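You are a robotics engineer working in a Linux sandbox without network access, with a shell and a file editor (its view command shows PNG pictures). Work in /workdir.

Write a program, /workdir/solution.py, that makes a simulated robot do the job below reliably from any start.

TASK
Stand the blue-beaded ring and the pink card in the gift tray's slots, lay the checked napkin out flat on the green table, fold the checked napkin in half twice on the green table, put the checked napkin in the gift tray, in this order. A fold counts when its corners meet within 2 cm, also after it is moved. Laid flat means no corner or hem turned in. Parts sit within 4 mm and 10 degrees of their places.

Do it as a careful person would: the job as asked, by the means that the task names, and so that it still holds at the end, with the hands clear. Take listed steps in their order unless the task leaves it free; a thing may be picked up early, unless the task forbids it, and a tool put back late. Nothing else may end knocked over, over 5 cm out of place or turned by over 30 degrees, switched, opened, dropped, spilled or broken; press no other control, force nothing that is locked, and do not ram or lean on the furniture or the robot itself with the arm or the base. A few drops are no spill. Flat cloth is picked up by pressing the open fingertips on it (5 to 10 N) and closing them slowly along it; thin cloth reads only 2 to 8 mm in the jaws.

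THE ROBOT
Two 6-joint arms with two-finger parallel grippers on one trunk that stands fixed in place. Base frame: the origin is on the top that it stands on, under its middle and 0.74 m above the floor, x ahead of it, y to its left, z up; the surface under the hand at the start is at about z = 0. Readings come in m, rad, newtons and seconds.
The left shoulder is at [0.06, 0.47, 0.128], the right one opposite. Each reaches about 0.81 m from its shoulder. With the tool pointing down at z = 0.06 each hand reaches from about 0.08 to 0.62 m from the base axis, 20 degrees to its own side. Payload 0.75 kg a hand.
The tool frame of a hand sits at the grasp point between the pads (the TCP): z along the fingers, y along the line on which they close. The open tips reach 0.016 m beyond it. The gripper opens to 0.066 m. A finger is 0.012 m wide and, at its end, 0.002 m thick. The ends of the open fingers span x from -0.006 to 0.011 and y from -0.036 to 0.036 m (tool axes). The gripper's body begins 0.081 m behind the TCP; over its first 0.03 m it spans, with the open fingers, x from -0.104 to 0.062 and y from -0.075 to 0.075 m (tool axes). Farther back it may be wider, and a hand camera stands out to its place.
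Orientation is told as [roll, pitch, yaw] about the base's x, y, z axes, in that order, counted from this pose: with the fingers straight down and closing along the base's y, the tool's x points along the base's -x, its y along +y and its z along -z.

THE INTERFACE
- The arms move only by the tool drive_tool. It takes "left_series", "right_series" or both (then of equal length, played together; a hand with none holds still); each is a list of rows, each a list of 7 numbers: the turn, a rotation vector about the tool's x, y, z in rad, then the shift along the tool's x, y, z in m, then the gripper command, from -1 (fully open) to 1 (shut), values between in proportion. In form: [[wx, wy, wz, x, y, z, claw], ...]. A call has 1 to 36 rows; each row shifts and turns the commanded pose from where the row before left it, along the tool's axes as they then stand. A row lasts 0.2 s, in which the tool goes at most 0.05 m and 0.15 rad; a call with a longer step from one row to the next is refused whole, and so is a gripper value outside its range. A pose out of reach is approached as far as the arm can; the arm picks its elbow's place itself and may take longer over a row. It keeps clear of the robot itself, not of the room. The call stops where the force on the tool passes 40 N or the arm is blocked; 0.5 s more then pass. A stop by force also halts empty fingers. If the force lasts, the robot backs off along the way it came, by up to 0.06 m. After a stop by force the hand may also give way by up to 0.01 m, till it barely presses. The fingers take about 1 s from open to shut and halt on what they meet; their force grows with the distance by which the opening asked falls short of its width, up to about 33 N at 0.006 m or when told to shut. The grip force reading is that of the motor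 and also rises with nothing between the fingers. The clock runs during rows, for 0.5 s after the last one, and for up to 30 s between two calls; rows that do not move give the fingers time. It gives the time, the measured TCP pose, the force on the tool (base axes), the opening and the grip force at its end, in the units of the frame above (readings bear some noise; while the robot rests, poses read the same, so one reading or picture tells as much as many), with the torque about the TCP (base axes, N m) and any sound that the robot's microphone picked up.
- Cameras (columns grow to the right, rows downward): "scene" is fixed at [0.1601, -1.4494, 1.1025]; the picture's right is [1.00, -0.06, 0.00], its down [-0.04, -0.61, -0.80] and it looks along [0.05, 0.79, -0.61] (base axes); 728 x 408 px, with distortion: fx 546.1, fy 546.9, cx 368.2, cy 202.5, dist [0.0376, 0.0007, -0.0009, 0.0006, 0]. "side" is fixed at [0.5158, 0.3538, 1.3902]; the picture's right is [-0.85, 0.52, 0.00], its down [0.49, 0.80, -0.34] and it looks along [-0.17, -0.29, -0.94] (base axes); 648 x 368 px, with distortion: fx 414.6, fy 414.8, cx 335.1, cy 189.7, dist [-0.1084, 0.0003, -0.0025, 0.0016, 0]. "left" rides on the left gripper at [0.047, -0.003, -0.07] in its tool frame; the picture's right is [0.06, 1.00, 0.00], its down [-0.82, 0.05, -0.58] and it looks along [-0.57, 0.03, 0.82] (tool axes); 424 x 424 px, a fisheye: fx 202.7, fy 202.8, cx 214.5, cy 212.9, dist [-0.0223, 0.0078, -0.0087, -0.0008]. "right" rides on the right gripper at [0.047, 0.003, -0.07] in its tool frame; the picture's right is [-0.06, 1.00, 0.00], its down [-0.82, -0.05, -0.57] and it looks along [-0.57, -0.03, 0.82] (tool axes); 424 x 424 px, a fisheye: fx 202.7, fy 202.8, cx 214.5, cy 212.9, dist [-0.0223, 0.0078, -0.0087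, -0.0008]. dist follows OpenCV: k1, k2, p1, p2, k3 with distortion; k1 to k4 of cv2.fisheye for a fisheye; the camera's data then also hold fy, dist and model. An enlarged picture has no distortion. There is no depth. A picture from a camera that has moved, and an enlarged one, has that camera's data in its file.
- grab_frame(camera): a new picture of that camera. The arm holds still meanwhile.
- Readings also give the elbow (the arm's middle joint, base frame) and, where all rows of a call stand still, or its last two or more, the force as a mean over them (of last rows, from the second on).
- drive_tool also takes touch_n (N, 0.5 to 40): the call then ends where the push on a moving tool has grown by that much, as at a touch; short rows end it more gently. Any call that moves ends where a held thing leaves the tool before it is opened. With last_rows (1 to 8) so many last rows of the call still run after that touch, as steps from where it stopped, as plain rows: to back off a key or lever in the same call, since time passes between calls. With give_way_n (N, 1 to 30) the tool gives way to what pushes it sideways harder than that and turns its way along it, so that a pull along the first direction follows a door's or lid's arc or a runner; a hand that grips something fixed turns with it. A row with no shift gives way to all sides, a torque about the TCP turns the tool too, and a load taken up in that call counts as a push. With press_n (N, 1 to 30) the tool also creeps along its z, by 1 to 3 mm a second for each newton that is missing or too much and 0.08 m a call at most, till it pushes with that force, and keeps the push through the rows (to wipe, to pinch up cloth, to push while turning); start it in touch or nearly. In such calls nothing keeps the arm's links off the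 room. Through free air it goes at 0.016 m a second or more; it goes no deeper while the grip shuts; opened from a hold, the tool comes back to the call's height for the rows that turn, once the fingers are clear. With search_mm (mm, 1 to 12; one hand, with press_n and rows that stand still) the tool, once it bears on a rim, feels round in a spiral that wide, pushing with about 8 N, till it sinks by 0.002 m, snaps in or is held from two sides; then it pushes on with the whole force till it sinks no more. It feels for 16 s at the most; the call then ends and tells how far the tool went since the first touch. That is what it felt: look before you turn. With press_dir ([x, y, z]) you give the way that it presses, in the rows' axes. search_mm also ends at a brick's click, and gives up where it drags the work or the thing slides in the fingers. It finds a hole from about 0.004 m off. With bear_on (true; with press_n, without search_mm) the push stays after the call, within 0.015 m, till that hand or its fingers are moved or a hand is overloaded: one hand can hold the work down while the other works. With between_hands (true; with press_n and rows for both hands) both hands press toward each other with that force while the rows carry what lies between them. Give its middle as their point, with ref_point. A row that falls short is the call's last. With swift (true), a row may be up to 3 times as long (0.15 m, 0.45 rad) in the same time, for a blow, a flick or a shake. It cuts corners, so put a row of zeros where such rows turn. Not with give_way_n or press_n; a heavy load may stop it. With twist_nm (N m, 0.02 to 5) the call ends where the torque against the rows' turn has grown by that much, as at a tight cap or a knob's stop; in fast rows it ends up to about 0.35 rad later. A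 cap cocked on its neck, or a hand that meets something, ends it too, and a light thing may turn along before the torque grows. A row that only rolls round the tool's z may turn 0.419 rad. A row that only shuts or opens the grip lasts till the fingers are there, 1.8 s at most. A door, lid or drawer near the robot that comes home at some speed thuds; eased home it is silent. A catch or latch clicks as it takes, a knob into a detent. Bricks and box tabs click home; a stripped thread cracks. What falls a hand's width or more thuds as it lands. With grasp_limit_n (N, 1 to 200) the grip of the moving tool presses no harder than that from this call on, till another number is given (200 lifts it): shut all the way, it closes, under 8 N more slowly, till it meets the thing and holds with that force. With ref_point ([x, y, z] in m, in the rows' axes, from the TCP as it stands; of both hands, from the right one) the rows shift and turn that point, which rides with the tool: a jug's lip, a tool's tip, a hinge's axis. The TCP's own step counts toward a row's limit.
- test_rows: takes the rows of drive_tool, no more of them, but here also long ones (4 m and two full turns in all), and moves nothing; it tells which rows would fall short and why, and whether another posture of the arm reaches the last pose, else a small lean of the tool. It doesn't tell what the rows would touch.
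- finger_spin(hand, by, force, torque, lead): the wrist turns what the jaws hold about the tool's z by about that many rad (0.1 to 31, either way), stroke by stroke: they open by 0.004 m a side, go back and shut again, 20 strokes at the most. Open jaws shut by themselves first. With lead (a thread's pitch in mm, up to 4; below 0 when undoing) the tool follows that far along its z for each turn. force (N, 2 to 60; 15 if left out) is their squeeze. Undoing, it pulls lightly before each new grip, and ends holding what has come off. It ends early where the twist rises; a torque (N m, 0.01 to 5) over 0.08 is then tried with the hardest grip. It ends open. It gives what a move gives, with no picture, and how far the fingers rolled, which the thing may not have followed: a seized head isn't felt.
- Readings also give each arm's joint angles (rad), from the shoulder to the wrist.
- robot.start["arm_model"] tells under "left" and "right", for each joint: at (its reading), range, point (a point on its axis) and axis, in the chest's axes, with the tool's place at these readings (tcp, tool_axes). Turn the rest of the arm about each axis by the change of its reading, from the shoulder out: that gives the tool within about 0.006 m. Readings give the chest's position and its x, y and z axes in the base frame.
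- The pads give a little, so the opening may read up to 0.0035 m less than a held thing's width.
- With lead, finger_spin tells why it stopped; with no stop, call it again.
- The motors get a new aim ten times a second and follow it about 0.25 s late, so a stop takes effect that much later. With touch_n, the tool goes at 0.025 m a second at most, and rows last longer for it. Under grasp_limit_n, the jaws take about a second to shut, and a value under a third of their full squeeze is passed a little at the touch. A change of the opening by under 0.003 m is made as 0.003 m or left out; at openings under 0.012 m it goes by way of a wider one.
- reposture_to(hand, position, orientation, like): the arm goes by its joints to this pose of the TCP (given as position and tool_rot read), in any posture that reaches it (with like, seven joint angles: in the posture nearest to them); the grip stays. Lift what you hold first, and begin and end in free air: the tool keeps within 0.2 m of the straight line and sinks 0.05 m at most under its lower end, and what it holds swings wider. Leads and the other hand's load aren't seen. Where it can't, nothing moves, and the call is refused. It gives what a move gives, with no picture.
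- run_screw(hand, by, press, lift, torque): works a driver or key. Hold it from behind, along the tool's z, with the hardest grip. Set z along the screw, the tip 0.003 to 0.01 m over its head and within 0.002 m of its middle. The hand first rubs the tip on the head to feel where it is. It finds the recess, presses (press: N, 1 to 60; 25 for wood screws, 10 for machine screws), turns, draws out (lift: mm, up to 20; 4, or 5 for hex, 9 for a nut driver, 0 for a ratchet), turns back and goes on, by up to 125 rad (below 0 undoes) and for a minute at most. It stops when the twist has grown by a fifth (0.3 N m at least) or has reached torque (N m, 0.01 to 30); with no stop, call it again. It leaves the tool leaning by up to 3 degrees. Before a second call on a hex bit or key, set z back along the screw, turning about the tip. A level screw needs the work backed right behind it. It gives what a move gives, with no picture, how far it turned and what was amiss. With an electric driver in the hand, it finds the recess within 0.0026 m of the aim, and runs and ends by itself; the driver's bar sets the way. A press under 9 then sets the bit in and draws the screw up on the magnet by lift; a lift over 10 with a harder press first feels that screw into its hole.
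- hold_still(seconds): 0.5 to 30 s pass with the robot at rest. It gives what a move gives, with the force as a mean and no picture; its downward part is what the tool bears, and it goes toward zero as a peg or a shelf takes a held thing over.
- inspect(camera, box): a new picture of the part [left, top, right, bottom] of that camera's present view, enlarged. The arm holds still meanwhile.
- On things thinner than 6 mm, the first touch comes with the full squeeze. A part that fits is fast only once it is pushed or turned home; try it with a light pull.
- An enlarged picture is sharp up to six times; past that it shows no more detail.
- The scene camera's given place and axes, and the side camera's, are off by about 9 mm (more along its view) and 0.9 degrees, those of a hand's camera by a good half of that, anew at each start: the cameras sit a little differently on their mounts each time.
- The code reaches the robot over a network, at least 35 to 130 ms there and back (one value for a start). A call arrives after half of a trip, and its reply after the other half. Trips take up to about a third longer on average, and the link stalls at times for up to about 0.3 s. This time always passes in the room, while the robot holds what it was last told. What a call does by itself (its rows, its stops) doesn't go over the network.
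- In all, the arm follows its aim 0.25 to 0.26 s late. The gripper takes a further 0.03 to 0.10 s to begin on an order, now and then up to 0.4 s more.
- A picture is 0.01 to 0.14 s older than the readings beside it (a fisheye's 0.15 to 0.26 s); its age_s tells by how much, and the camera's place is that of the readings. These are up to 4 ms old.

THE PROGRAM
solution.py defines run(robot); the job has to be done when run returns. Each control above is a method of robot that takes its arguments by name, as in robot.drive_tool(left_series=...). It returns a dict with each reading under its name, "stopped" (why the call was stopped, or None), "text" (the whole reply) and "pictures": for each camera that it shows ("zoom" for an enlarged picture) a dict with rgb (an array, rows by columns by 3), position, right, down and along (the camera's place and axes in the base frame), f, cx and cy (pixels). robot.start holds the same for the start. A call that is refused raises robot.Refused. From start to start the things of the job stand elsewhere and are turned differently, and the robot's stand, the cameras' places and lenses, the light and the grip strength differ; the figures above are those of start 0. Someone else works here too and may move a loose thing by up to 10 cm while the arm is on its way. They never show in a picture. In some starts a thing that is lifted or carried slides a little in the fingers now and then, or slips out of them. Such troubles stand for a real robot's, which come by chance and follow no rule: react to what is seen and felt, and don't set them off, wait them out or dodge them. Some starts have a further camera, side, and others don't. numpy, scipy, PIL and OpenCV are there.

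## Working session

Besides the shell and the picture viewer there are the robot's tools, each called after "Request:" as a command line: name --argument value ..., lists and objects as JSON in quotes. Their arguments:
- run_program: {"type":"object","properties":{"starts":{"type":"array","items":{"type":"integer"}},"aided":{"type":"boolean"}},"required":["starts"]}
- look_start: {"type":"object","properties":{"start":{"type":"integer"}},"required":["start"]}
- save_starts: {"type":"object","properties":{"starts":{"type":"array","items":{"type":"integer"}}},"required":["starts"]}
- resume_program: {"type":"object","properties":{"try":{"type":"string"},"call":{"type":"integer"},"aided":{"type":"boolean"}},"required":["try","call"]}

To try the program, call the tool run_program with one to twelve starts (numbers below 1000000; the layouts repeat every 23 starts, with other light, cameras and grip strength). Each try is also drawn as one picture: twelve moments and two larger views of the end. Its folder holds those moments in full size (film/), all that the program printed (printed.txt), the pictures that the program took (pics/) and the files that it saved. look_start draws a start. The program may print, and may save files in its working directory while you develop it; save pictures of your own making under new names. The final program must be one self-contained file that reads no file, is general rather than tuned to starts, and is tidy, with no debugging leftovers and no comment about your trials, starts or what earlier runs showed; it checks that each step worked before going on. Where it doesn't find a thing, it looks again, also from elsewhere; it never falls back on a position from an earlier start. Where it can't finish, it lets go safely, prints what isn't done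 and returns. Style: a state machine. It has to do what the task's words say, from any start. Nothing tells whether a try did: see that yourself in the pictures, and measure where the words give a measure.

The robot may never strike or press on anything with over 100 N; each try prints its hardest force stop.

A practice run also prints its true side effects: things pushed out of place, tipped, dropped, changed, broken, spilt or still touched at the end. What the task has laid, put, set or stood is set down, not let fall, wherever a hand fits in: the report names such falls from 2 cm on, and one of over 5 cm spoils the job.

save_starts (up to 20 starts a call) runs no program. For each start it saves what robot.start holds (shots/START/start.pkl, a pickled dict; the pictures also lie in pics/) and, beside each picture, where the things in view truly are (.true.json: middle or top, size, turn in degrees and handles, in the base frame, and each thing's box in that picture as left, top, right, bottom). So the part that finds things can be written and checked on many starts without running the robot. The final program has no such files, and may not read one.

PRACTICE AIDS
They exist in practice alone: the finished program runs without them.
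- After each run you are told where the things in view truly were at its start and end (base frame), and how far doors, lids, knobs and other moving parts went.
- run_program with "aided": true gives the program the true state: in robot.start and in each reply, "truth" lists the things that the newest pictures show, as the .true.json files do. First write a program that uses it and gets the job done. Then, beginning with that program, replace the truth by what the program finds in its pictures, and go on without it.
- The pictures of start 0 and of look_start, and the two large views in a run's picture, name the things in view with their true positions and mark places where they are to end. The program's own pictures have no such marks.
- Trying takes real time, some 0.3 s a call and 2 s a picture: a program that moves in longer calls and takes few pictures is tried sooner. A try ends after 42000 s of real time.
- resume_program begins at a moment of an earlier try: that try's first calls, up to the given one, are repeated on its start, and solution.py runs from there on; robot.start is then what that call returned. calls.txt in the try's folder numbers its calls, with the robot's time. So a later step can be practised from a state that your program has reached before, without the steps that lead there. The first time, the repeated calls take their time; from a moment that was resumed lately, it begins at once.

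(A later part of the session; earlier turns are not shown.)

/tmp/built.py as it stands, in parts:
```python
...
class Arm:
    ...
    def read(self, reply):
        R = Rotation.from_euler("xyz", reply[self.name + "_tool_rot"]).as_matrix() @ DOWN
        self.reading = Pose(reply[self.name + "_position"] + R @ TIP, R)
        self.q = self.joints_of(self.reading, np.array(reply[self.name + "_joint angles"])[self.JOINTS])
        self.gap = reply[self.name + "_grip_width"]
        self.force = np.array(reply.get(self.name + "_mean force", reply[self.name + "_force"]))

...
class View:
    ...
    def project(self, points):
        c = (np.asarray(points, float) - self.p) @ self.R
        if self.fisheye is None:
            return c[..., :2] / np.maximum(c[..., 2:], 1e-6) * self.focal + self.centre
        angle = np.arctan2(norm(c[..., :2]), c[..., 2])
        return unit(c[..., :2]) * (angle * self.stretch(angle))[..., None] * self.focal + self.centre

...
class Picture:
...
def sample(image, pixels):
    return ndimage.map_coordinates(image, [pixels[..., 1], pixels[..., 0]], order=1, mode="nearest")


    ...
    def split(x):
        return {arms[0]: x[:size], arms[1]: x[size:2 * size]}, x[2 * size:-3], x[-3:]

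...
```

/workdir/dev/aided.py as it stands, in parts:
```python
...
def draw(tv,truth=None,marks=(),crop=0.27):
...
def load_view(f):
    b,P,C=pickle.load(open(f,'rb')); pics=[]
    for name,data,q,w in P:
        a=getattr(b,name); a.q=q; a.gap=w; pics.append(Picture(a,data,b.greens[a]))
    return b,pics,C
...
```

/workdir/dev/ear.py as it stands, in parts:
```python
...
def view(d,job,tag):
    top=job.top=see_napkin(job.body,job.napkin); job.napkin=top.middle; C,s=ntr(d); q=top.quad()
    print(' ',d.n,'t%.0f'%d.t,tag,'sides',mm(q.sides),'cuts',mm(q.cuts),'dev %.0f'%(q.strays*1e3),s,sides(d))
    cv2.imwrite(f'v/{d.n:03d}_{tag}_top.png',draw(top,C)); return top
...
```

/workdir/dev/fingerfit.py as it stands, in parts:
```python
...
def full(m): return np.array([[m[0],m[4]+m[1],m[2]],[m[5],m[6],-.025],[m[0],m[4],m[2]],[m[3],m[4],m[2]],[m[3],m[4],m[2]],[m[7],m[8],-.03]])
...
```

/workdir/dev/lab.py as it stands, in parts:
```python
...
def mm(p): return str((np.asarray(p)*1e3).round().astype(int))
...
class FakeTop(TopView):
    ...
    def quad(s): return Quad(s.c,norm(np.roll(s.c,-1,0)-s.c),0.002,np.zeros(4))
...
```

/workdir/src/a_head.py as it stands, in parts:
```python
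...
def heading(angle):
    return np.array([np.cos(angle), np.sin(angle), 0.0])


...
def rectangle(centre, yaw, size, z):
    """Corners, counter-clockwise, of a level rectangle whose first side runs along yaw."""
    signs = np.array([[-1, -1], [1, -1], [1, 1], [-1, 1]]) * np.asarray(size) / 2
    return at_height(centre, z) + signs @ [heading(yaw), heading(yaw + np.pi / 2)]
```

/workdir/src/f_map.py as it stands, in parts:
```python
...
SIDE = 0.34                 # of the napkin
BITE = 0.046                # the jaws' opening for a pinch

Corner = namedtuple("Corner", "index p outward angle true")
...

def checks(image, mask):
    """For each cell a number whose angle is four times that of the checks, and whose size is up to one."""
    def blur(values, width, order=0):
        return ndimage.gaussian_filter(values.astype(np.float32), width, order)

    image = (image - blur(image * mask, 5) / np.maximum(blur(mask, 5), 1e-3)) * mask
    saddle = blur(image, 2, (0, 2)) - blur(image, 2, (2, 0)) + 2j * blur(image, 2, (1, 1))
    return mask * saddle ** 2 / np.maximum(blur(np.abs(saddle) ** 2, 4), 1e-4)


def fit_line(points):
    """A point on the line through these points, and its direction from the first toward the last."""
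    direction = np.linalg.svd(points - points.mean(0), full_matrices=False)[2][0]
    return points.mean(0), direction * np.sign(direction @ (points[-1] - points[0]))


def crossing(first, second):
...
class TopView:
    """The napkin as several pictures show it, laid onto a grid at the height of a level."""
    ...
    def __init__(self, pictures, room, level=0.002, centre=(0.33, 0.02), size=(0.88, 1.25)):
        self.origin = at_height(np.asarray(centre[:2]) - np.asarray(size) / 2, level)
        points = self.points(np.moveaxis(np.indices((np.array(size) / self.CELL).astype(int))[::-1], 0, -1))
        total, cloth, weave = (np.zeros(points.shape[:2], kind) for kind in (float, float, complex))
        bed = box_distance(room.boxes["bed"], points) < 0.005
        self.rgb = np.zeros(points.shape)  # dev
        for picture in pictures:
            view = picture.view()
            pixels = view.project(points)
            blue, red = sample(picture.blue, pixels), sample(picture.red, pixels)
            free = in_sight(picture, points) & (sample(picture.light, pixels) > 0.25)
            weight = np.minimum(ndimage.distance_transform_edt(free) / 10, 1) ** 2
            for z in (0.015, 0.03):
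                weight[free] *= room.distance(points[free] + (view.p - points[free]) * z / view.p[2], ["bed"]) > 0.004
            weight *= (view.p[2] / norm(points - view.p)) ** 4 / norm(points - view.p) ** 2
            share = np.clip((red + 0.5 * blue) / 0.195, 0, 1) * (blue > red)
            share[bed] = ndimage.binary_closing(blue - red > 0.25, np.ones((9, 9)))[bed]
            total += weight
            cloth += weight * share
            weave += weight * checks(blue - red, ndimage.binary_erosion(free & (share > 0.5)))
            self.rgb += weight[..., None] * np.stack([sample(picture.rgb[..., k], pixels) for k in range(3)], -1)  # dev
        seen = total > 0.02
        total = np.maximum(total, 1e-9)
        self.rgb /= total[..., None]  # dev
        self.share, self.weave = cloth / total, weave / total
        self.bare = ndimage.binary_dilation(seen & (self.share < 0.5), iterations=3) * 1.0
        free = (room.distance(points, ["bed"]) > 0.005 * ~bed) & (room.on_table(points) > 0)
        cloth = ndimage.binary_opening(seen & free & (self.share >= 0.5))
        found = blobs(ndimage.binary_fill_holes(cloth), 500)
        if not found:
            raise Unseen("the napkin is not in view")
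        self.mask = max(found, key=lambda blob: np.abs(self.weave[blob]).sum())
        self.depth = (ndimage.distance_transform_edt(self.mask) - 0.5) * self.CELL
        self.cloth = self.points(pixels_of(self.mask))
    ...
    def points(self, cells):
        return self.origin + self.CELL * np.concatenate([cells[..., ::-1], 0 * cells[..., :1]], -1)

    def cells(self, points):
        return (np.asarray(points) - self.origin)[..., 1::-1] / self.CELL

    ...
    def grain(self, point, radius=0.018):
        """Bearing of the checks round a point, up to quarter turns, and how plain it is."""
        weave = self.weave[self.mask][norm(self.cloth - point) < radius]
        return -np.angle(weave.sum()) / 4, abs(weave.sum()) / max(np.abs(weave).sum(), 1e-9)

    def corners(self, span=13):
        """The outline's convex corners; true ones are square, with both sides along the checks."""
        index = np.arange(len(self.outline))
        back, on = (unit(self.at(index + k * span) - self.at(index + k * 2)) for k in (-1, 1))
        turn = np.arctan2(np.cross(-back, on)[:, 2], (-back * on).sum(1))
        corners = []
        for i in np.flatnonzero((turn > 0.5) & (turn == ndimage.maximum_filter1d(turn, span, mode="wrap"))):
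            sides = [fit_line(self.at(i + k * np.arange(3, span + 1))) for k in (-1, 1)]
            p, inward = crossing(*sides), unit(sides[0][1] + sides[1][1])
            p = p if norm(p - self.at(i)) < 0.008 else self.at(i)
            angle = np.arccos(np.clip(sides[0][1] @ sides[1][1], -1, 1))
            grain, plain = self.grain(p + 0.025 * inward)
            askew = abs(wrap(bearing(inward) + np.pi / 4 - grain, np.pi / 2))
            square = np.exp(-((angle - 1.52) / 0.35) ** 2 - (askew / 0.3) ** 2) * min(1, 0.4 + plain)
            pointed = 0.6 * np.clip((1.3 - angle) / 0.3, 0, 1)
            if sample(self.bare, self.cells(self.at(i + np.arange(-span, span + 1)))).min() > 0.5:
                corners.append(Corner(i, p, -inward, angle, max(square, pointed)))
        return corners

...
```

View /workdir/pics/m.png

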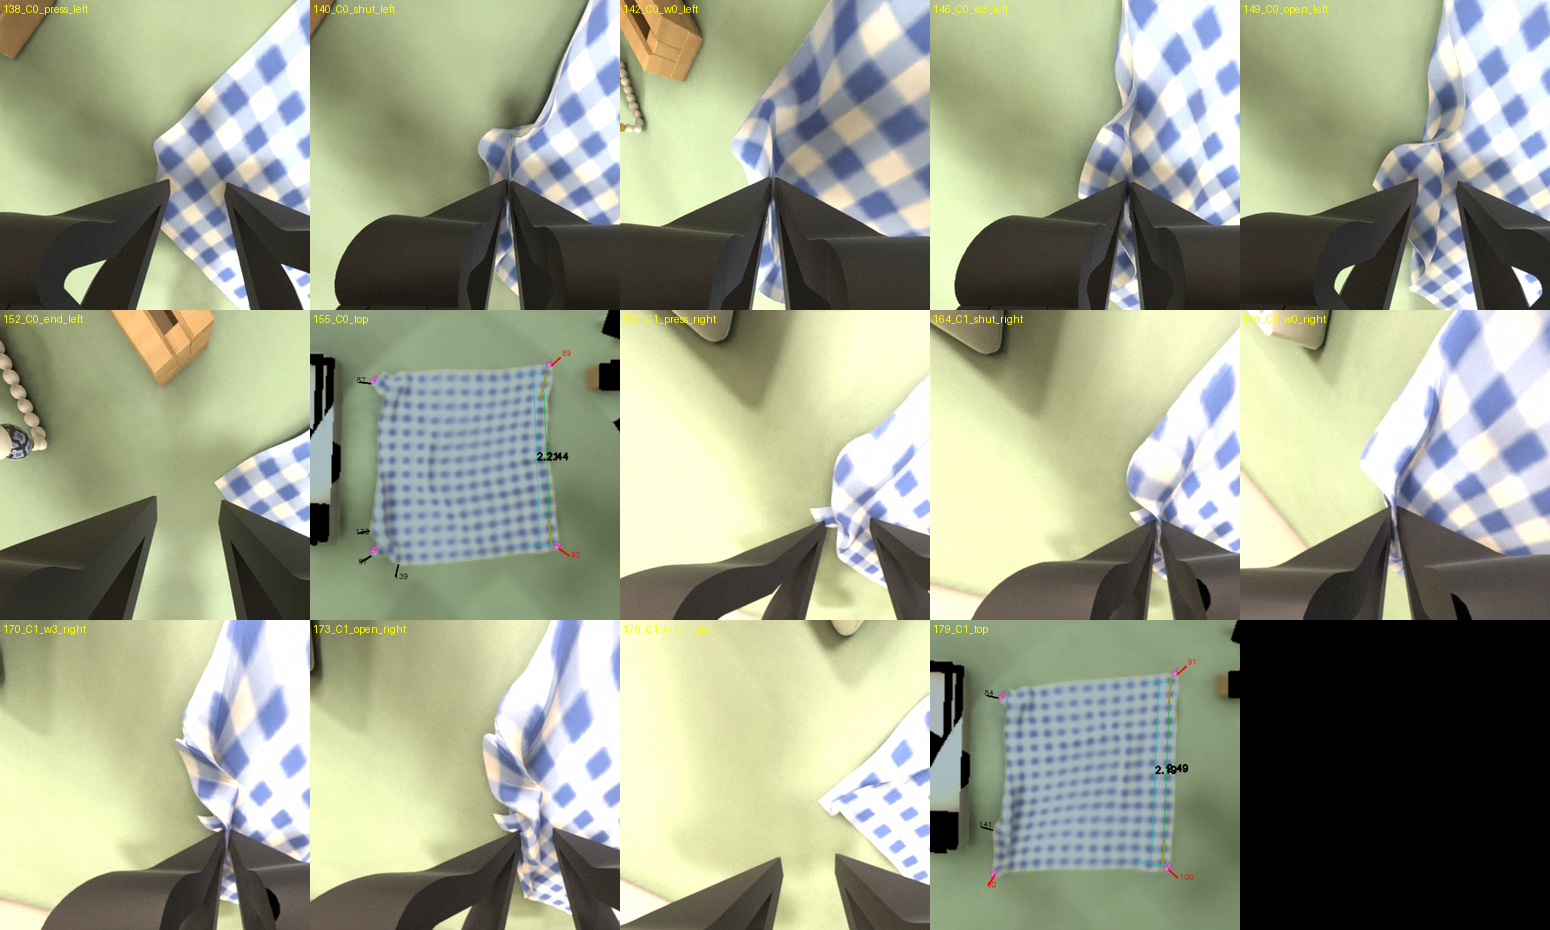

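```bash
cd /workdir; cat src/c_picture.py | sed -n 1,127p; cat dev/gates.py; ls runs/*/v/*_top.pkl | wc -l
```

```text
from b_arm import *

# ---------------------------------------------------------------------------- pictures


class View:
    """A hand camera's lens at a pose: maps between points and pixels."""

    def __init__(self, data, pose):
        self.p, self.R = pose
        self.focal = np.array([data["f"], data.get("fy", data["f"])])
        self.centre = np.array([data["cx"], data["cy"]])
        self.fisheye = data["dist"] if data.get("model") == "fisheye" else None

    def stretch(self, angle):
        k, a = self.fisheye, np.minimum(angle * angle, 1.7)
        return 1 + a * (k[0] + a * (k[1] + a * (k[2] + a * k[3])))

    def project(self, points):
        c = (np.asarray(points, float) - self.p) @ self.R
        if self.fisheye is None:
            return c[..., :2] / np.maximum(c[..., 2:], 1e-6) * self.focal + self.centre
        angle = np.arctan2(norm(c[..., :2]), c[..., 2])
        return unit(c[..., :2]) * (angle * self.stretch(angle))[..., None] * self.focal + self.centre

    def rays(self, pixels):
        xy = (np.asarray(pixels, float) - self.centre) / self.focal
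        if self.fisheye is None:
            return unit(np.concatenate([xy, np.ones_like(xy[..., :1])], -1)) @ self.R.T
        angle = radius = norm(xy)
        for _ in range(8):
            angle = radius / self.stretch(angle)
        return np.concatenate([unit(xy) * np.sin(angle)[..., None], np.cos(angle)[..., None]], -1) @ self.R.T

    def on_level(self, pixels, z):
        """Where the pixels' rays meet the level z; far away for rays that miss it."""
        rays = self.rays(pixels)
        return self.p + rays * ((z - self.p[2]) / np.minimum(rays[..., 2], -1e-3))[..., None]


class Picture:
    """A hand camera's picture, its colours told relative to the green of the table."""

    def __init__(self, arm, data, green=None):
        self.arm, self.data, self.width = arm, data, arm.gap
        self.q = arm.joints_of(compose(camera_pose(data), inverse(arm.mount)), arm.q)
        rgb = ndimage.gaussian_filter(data["rgb"].astype(np.float32), (0.7, 0.7, 0)) + 2
        self.green = table_green(rgb) if green is None else green
        self.rgb = rgb / self.green.astype(np.float32)
        self.light = self.rgb[..., 1]
        self.red = np.log(self.rgb[..., 0] / self.light)
        self.blue = np.log(self.rgb[..., 2] / self.light)

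    def view(self, errors=None):
        return View(self.data, self.arm.camera_at(self.q, errors))

    def view_from_tool(self, errors=None):
        return View(self.data, self.arm.mount_with(self.arm.errors if errors is None else errors))

    def shows(self, pixels):
        height, width = self.light.shape
        inside = (pixels > 3).all(-1) & (pixels < [width - 4, height - 4]).all(-1)
        if self.data.get("model") == "fisheye":
            inside &= norm(pixels - [self.data["cx"], self.data["cy"]]) < 0.485 * width
        return inside


def table_green(rgb):
    rgb = rgb[::3, ::3].reshape(-1, 3)
    red, blue = np.log(rgb[:, 0] / rgb[:, 1]), np.log(rgb[:, 2] / rgb[:, 1])
    green = (rgb[:, 1] > 70) & (blue < -0.1) & (blue > -0.48) & (red > -0.25) & (red < -0.45 * blue - 0.1)
    return np.median(rgb[green if green.any() else slice(None)], axis=0)


def sample(image, pixels):
    return ndimage.map_coordinates(image, [pixels[..., 1], pixels[..., 0]], order=1, mode="nearest")


def pixels_of(mask):
    return np.argwhere(mask)[:, ::-1].astype(float)


def blobs(mask, least):
    """The connected parts of a mask with at least so many pixels, largest first."""
    labels, count = ndimage.label(mask)
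    sizes = np.bincount(labels.ravel(), minlength=count + 1)[1:]
    return [labels == i + 1 for i in np.argsort(-sizes) if sizes[i] >= least]


Outline = namedtuple("Outline", "points along outward")


def straight_outline(a, b, outward, count, trim=0.08):
    t = np.linspace(trim, 1 - trim, count)[:, None]
    return Outline(a + (b - a) * t, np.tile(unit(b - a), (count, 1)), np.tile(outward, (count, 1)))


def joined(outlines):
    return Outline(*(np.concatenate(part) for part in zip(*outlines)))


Edges = namedtuple("Edges", "pixels normals step")


def find_edges(view, outline, image, reach):
    """Next to each point of an outline, the place where the image rises most steeply outward."""
    start = view.project(outline.points)
    along = unit(view.project(outline.points + 1e-4 * outline.along) - start)
    normals = along[:, ::-1] * [-1, 1]
    normals *= np.sign(((view.project(outline.points + 1e-4 * outline.outward) - start) * normals).sum(1))[:, None]
    offsets = np.arange(-reach - 4, reach + 4.01, 0.5)
    profile = sample(image, start[:, None] + normals[:, None] * offsets[:, None])
    rise = profile[:, 6:] - profile[:, :-6]
    rows, best = np.arange(len(start))[:, None], np.argmax(rise[:, 5:-5], axis=1)[:, None] + 5
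    around = np.arange(-5, 6)
    weights = np.maximum(rise[rows, best + around] - rise[rows, best] / 2, 0)
    offset = offsets[best[:, 0] + 3] + 0.5 * (weights @ around) / np.maximum(weights.sum(1), 1e-9)
    return Edges(start + normals * offset[:, None], normals, rise[rows, best][:, 0])


def edge_misses(view, points, edges):
    return ((view.project(points) - edges.pixels) * edges.normals).sum(1)


def tempered(misses, tolerance):
    """Misses scaled down where they are far beyond a tolerance, so that strays count little in a fit."""
    return np.sign(misses) * tolerance * np.sqrt(np.log1p((misses / tolerance) ** 2))
"""dev: outline features against the truth, for halves and quarters"""
import sys,glob,re; sys.path.insert(0,'/workdir/dev')
from aided import *
from multiprocessing import Pool
def one(f):
    try:
        b,P,C=pickle.load(open(f,'rb'))
        if C is None: return
        D=np.sort(norm(C[:,None]-C),1)
        kind=2 if D.max()<0.14 and np.median(D[:,1])<0.05 else 1 if D[:,1].max()<0.06 and D[:,2].min()>0.28 else None
        if kind is None: return
        b,pics,C=load_view(f); t=TopView(pics,b.room)
        return f,kind,C,t.quad(),t.outline
    except Exception as e: return
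if __name__=='__main__':
    cache='/tmp/gates.pkl'; R=pickle.load(open(cache,'rb')) if os.path.exists(cache) else {}
    fs=[f for f in sorted(glob.glob('/workdir/runs/0[5-9]*/v/*_top.pkl')+glob.glob('/workdir/runs/1*/v/*_top.pkl')) if f not in R]
    with Pool(2) as p: R.update(zip(fs,p.map(one,fs)))
    pickle.dump(R,open(cache,'wb')); m=lambda v:' '.join('%4.0f'%(1e3*x) for x in np.ravel(v))
    for K in(1,2):
      for r in R.values():
        if not r or r[1]!=K or r[0]<'/workdir/runs/'+(sys.argv[1:] or ['0'])[0]: continue
        f,kind,C,q,o=r; c=q.corners; name=re.sub(r'.*runs/(\d+)_start(\d+)/v/(\d+).*',r'\1/\2/\3',f)
        if q.strays>0.012: continue
        if kind==1:
            mid=(c+np.roll(c,-1,0))/2; k=norm(mid-C.mean(0)).argmin(); c=np.roll(c,-k,0); s=np.roll(q.sides,-k); cu=np.roll(q.cuts,-k)
            u=unit(c[1]-c[0]); v=np.cross(u,Z); T=[]
            for e in c[:2]:
                p=C[np.argsort(norm(C-e))[:2]]; p=p[np.argsort(p[:,2])]; dd=p[1]-p[0]; T+=[dd@u,dd@v,norm(dd)]
            print('%-11s open %s spine %s ends %s shear %s dev %s cuts %s | true'%(name,m(s[0]),m(s[2]),m(s[[3,1]]),m([(c[0]-c[3])@u,(c[1]-c[2])@u]),m(q.strays),m(cu[:2])),m(T[:3]),'|',m(T[3:]))
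        else:
            k=norm(c-np.median(C,0)).argmin(); c=np.roll(c,-k,0); s=np.roll(q.sides,-k); cu=np.roll(q.cuts,-k); u=unit(c[1]-c[0]); v=np.cross(Z,u)
            print('%-11s sides %s dev %s cuts %s | worst %s'%(name,m(s),m(q.strays),m(cu),m(norm(C[:,None]-C).max())),'|'.join(m([(p-c[0])@u,(p-c[0])@v]) for p in C[np.argsort(C[:,2])]))
911
```

```bash
cd /workdir; cat > /tmp/ph0.py <<'EOF'
import sys; sys.path[:0]=['/workdir/dev','/workdir/src']
from lab import *
ims=[]
for f in('095_start84/v/108','095_start94/v/176','095_start84/v/164'):
    b,pics,C=load_view(f'/workdir/runs/{f}_top.pkl'); b.room.boxes.pop("mast's foot",None); top=TopView(pics,b.room); q=top.quad().corners
    for p in pics:
        u,v=np.meshgrid(np.linspace(-0.05,1.05,400),np.linspace(-0.05,1.05,400),indexing='ij')
        P=(q[0]*((1-u)*(1-v))[...,None]+q[1]*(u*(1-v))[...,None]+q[2]*(u*v)[...,None]+q[3]*((1-u)*v)[...,None])
        px=p.view().project(P); im=np.stack([sample(p.data['rgb'][...,k].astype(np.float32),px) for k in range(3)],-1); ims.append(im)
cv2.imwrite('/workdir/pics/m.png',np.vstack([np.hstack(ims[::2]),np.hstack(ims[1::2])])[...,::-1])
EOF
python /tmp/ph0.py
```

```text
[ WARN:0@5.477] global loadsave.cpp:1063 imwrite_ Unsupported depth image for selected encoder is fallbacked to CV_8U.
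```

View /workdir/pics/m.png

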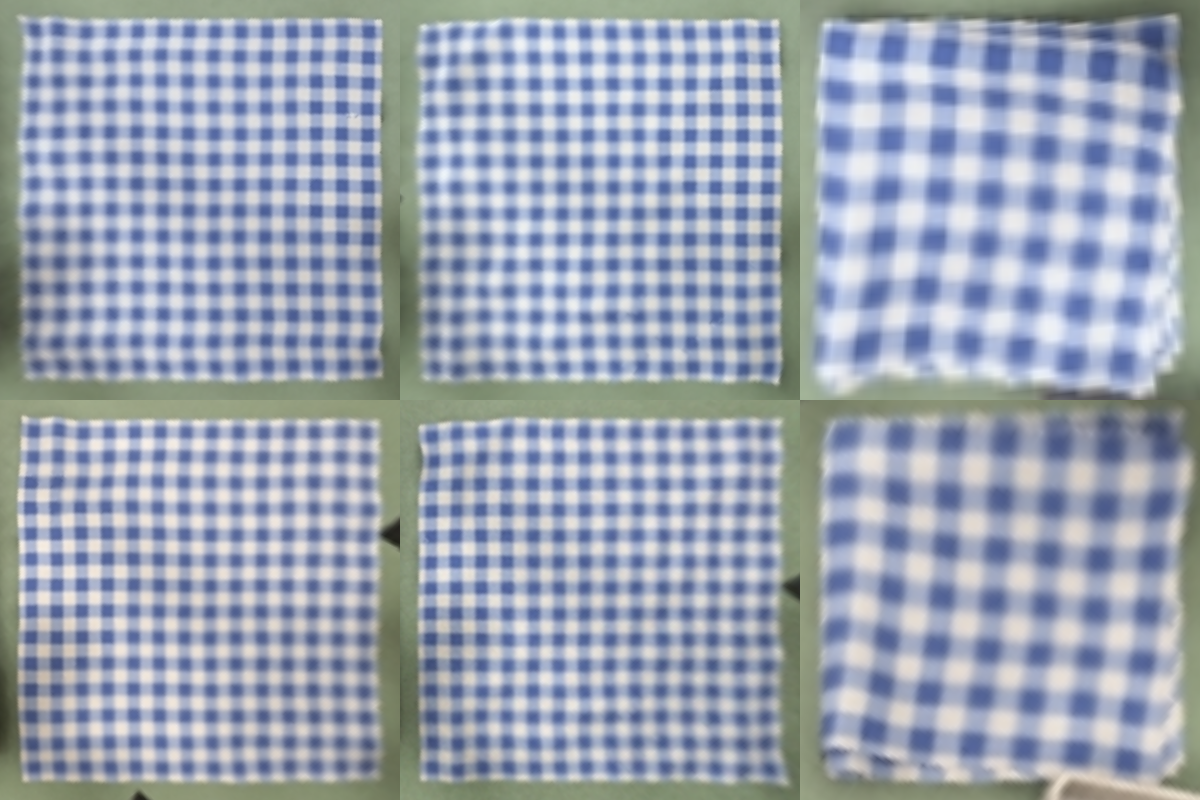

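```bash
cd /workdir; python - <<'EOF'
import re
s=open('src/f_map.py').read()
s=s.replace('''BITE = 0.046                # the jaws' opening for a pinch
''','''CHECKS = 0.024              # from one of its blue stripes to the next
BITE = 0.046                # the jaws' opening for a pinch
''')
s=s.replace('''def checks(image, mask):
    """For each cell a number whose angle is four times that of the checks, and whose size is up to one."""
    def blur(values, width, order=0):
        return ndimage.gaussian_filter(values.astype(np.float32), width, order)

    image = (image - blur(image * mask, 5) / np.maximum(blur(mask, 5), 1e-3)) * mask
    saddle = blur(image, 2, (0, 2)) - blur(image, 2, (2, 0)) + 2j * blur(image, 2, (1, 1))
    return mask * saddle ** 2 / np.maximum(blur(np.abs(saddle) ** 2, 4), 1e-4)
''','''def blur(values, width, order=0):
    return ndimage.gaussian_filter(values * 1.0, width, order)


def detail(image, mask):
    """An image less its local mean, within a mask."""
    return (image - blur(image * mask, 5) / np.maximum(blur(mask, 5), 1e-3)) * mask


def checks(pattern):
    """For each cell a number whose angle is four times that of the checks, and whose size is up to one."""
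    saddle = blur(pattern, 2, (0, 2)) - blur(pattern, 2, (2, 0)) + 2j * blur(pattern, 2, (1, 1))
    return (pattern != 0) * saddle ** 2 / np.maximum(blur(np.abs(saddle) ** 2, 4), 1e-4)
''')
s=s.replace('''        total, cloth, weave = (np.zeros(points.shape[:2], kind) for kind in (float, float, complex))
''','''        total, cloth, self.pattern, weave = (np.zeros(points.shape[:2], kind) for kind in (float, float, float, complex))
''')
s=s.replace('''            weave += weight * checks(blue - red, ndimage.binary_erosion(free & (share > 0.5)))
''','''            pattern = detail(blue - red, ndimage.binary_erosion(free & (share > 0.5)))
            self.pattern += weight ** 2 * pattern
            weave += weight * checks(pattern)
''')
s=s.replace('''        self.share, self.weave = cloth / total, weave / total
''','''        self.share, self.weave, self.pattern = cloth / total, weave / total, self.pattern / total ** 2
''')
s=s.replace('''    def corners(self, span=13):''','''    def chart(self, places):
        """The axes of the checks, and where these places are on the cloth, to judge by the stripes on the way to them."""
        angle = self.grain(self.middle, 0.12)[0]
        axes = np.array([heading(angle), heading(angle + np.pi / 2)])
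        rays = self.cells(np.linspace(self.middle, places, 120, axis=1))
        ahead = np.zeros((len(places), 2))
        for k, axis in enumerate(axes):
            stripes = np.zeros(self.mask.shape, complex)
            stripes[self.mask] = self.pattern[self.mask] * np.exp(-2j * np.pi * (self.cloth - self.middle) @ axis / CHECKS)
            ahead[:, k] = np.unwrap(np.angle(sample(blur(stripes, 3.5), rays)))[:, -1] / (2 * np.pi) * CHECKS
        return axes, (places - self.middle) @ axes.T + ahead

    def corners(self, span=13):''')
open('src/f_map.py','w').write(s)
EOF
grep -n "def blur\|def detail\|CHECKS" src/*.py | head; cat > /tmp/ph1.py <<'EOF'
import sys; sys.path[:0]=['/workdir/dev','/workdir/src']
from lab import *
ims=[]
for f in sys.argv[1:]:
    r,s,c=f.split('/'); b,pics,C=load_view(f'/workdir/runs/{r}_start{s}/v/{c}_top.pkl'); b.room.boxes.pop("mast's foot",None); t=time.time(); top=TopView(pics,b.room)
    axes,M=top.chart(top.outline); M=ndimage.median_filter(M,(7,1),mode='wrap')
    im=cv2.resize(draw(top,C,crop=0.22),(400,400)); a=np.full((400,400,3),255,np.uint8); mid=(M.min(0)+M.max(0))/2
    for p in (top.outline-top.middle)@axes.T: cv2.circle(a,tuple(((p-mid)[::-1]*1000+200).astype(int).tolist()),0,(0,170,0),-1)
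    for p in M: cv2.circle(a,tuple(((p-mid)[::-1]*1000+200).astype(int).tolist()),1,(0,0,255),-1)
    cv2.rectangle(a,(28,28),(372,372),(0,0,0),1); cv2.putText(a,f,(100,200),0,0.7,(0,0,0),1); ims.append(np.hstack([im,a]))
    lo=[np.median(M[(M[:,k]<M[:,k].min()+0.012),k]) for k in(0,1)]; hi=[np.median(M[(M[:,k]>M[:,k].max()-0.012),k]) for k in(0,1)]
    print(f,'ext',mm(np.array(hi)-lo),'lo',mm(np.array(lo)%CHECKS),'hi',mm(-np.array(hi)%CHECKS),round(time.time()-t,1))
while len(ims)%2: ims.append(ims[-1]*0)
cv2.imwrite('/workdir/pics/m.png',np.vstack([np.hstack(ims[i:i+2]) for i in range(0,len(ims),2)]))
EOF
python /tmp/ph1.py 095/84/108 095/94/176 095/80/146 095/83/132 095/83/116 095/95/158 095/98/143 095/95/102
```

```text
src/f_map.py:6:CHECKS = 0.024              # from one of its blue stripes to the next
src/f_map.py:16:def blur(values, width, order=0):
src/f_map.py:20:def detail(image, mask):
src/f_map.py:117:            stripes[self.mask] = self.pattern[self.mask] * np.exp(-2j * np.pi * (self.cloth - self.middle) @ axis / CHECKS)
src/f_map.py:118:            ahead[:, k] = np.unwrap(np.angle(sample(blur(stripes, 3.5), rays)))[:, -1] / (2 * np.pi) * CHECKS
095/84/108 ext [341 341] lo [10 10] hi [ 9 10] 1.9
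095/94/176 ext [341 341] lo [ 9 10] hi [10  9] 1.8
095/80/146 ext [308 341] lo [10  9] hi [18 10] 2.1
095/83/132 ext [341 313] lo [ 9 13] hi [10 10] 1.7
095/83/116 ext [341 340] lo [ 9 10] hi [10 10] 1.7
095/95/158 ext [340 341] lo [10  9] hi [10 10] 1.7
095/98/143 ext [341 341] lo [9 9] hi [10  9] 1.7
095/95/102 ext [364 340] lo [11 10] hi [ 9 10] 1.6
```

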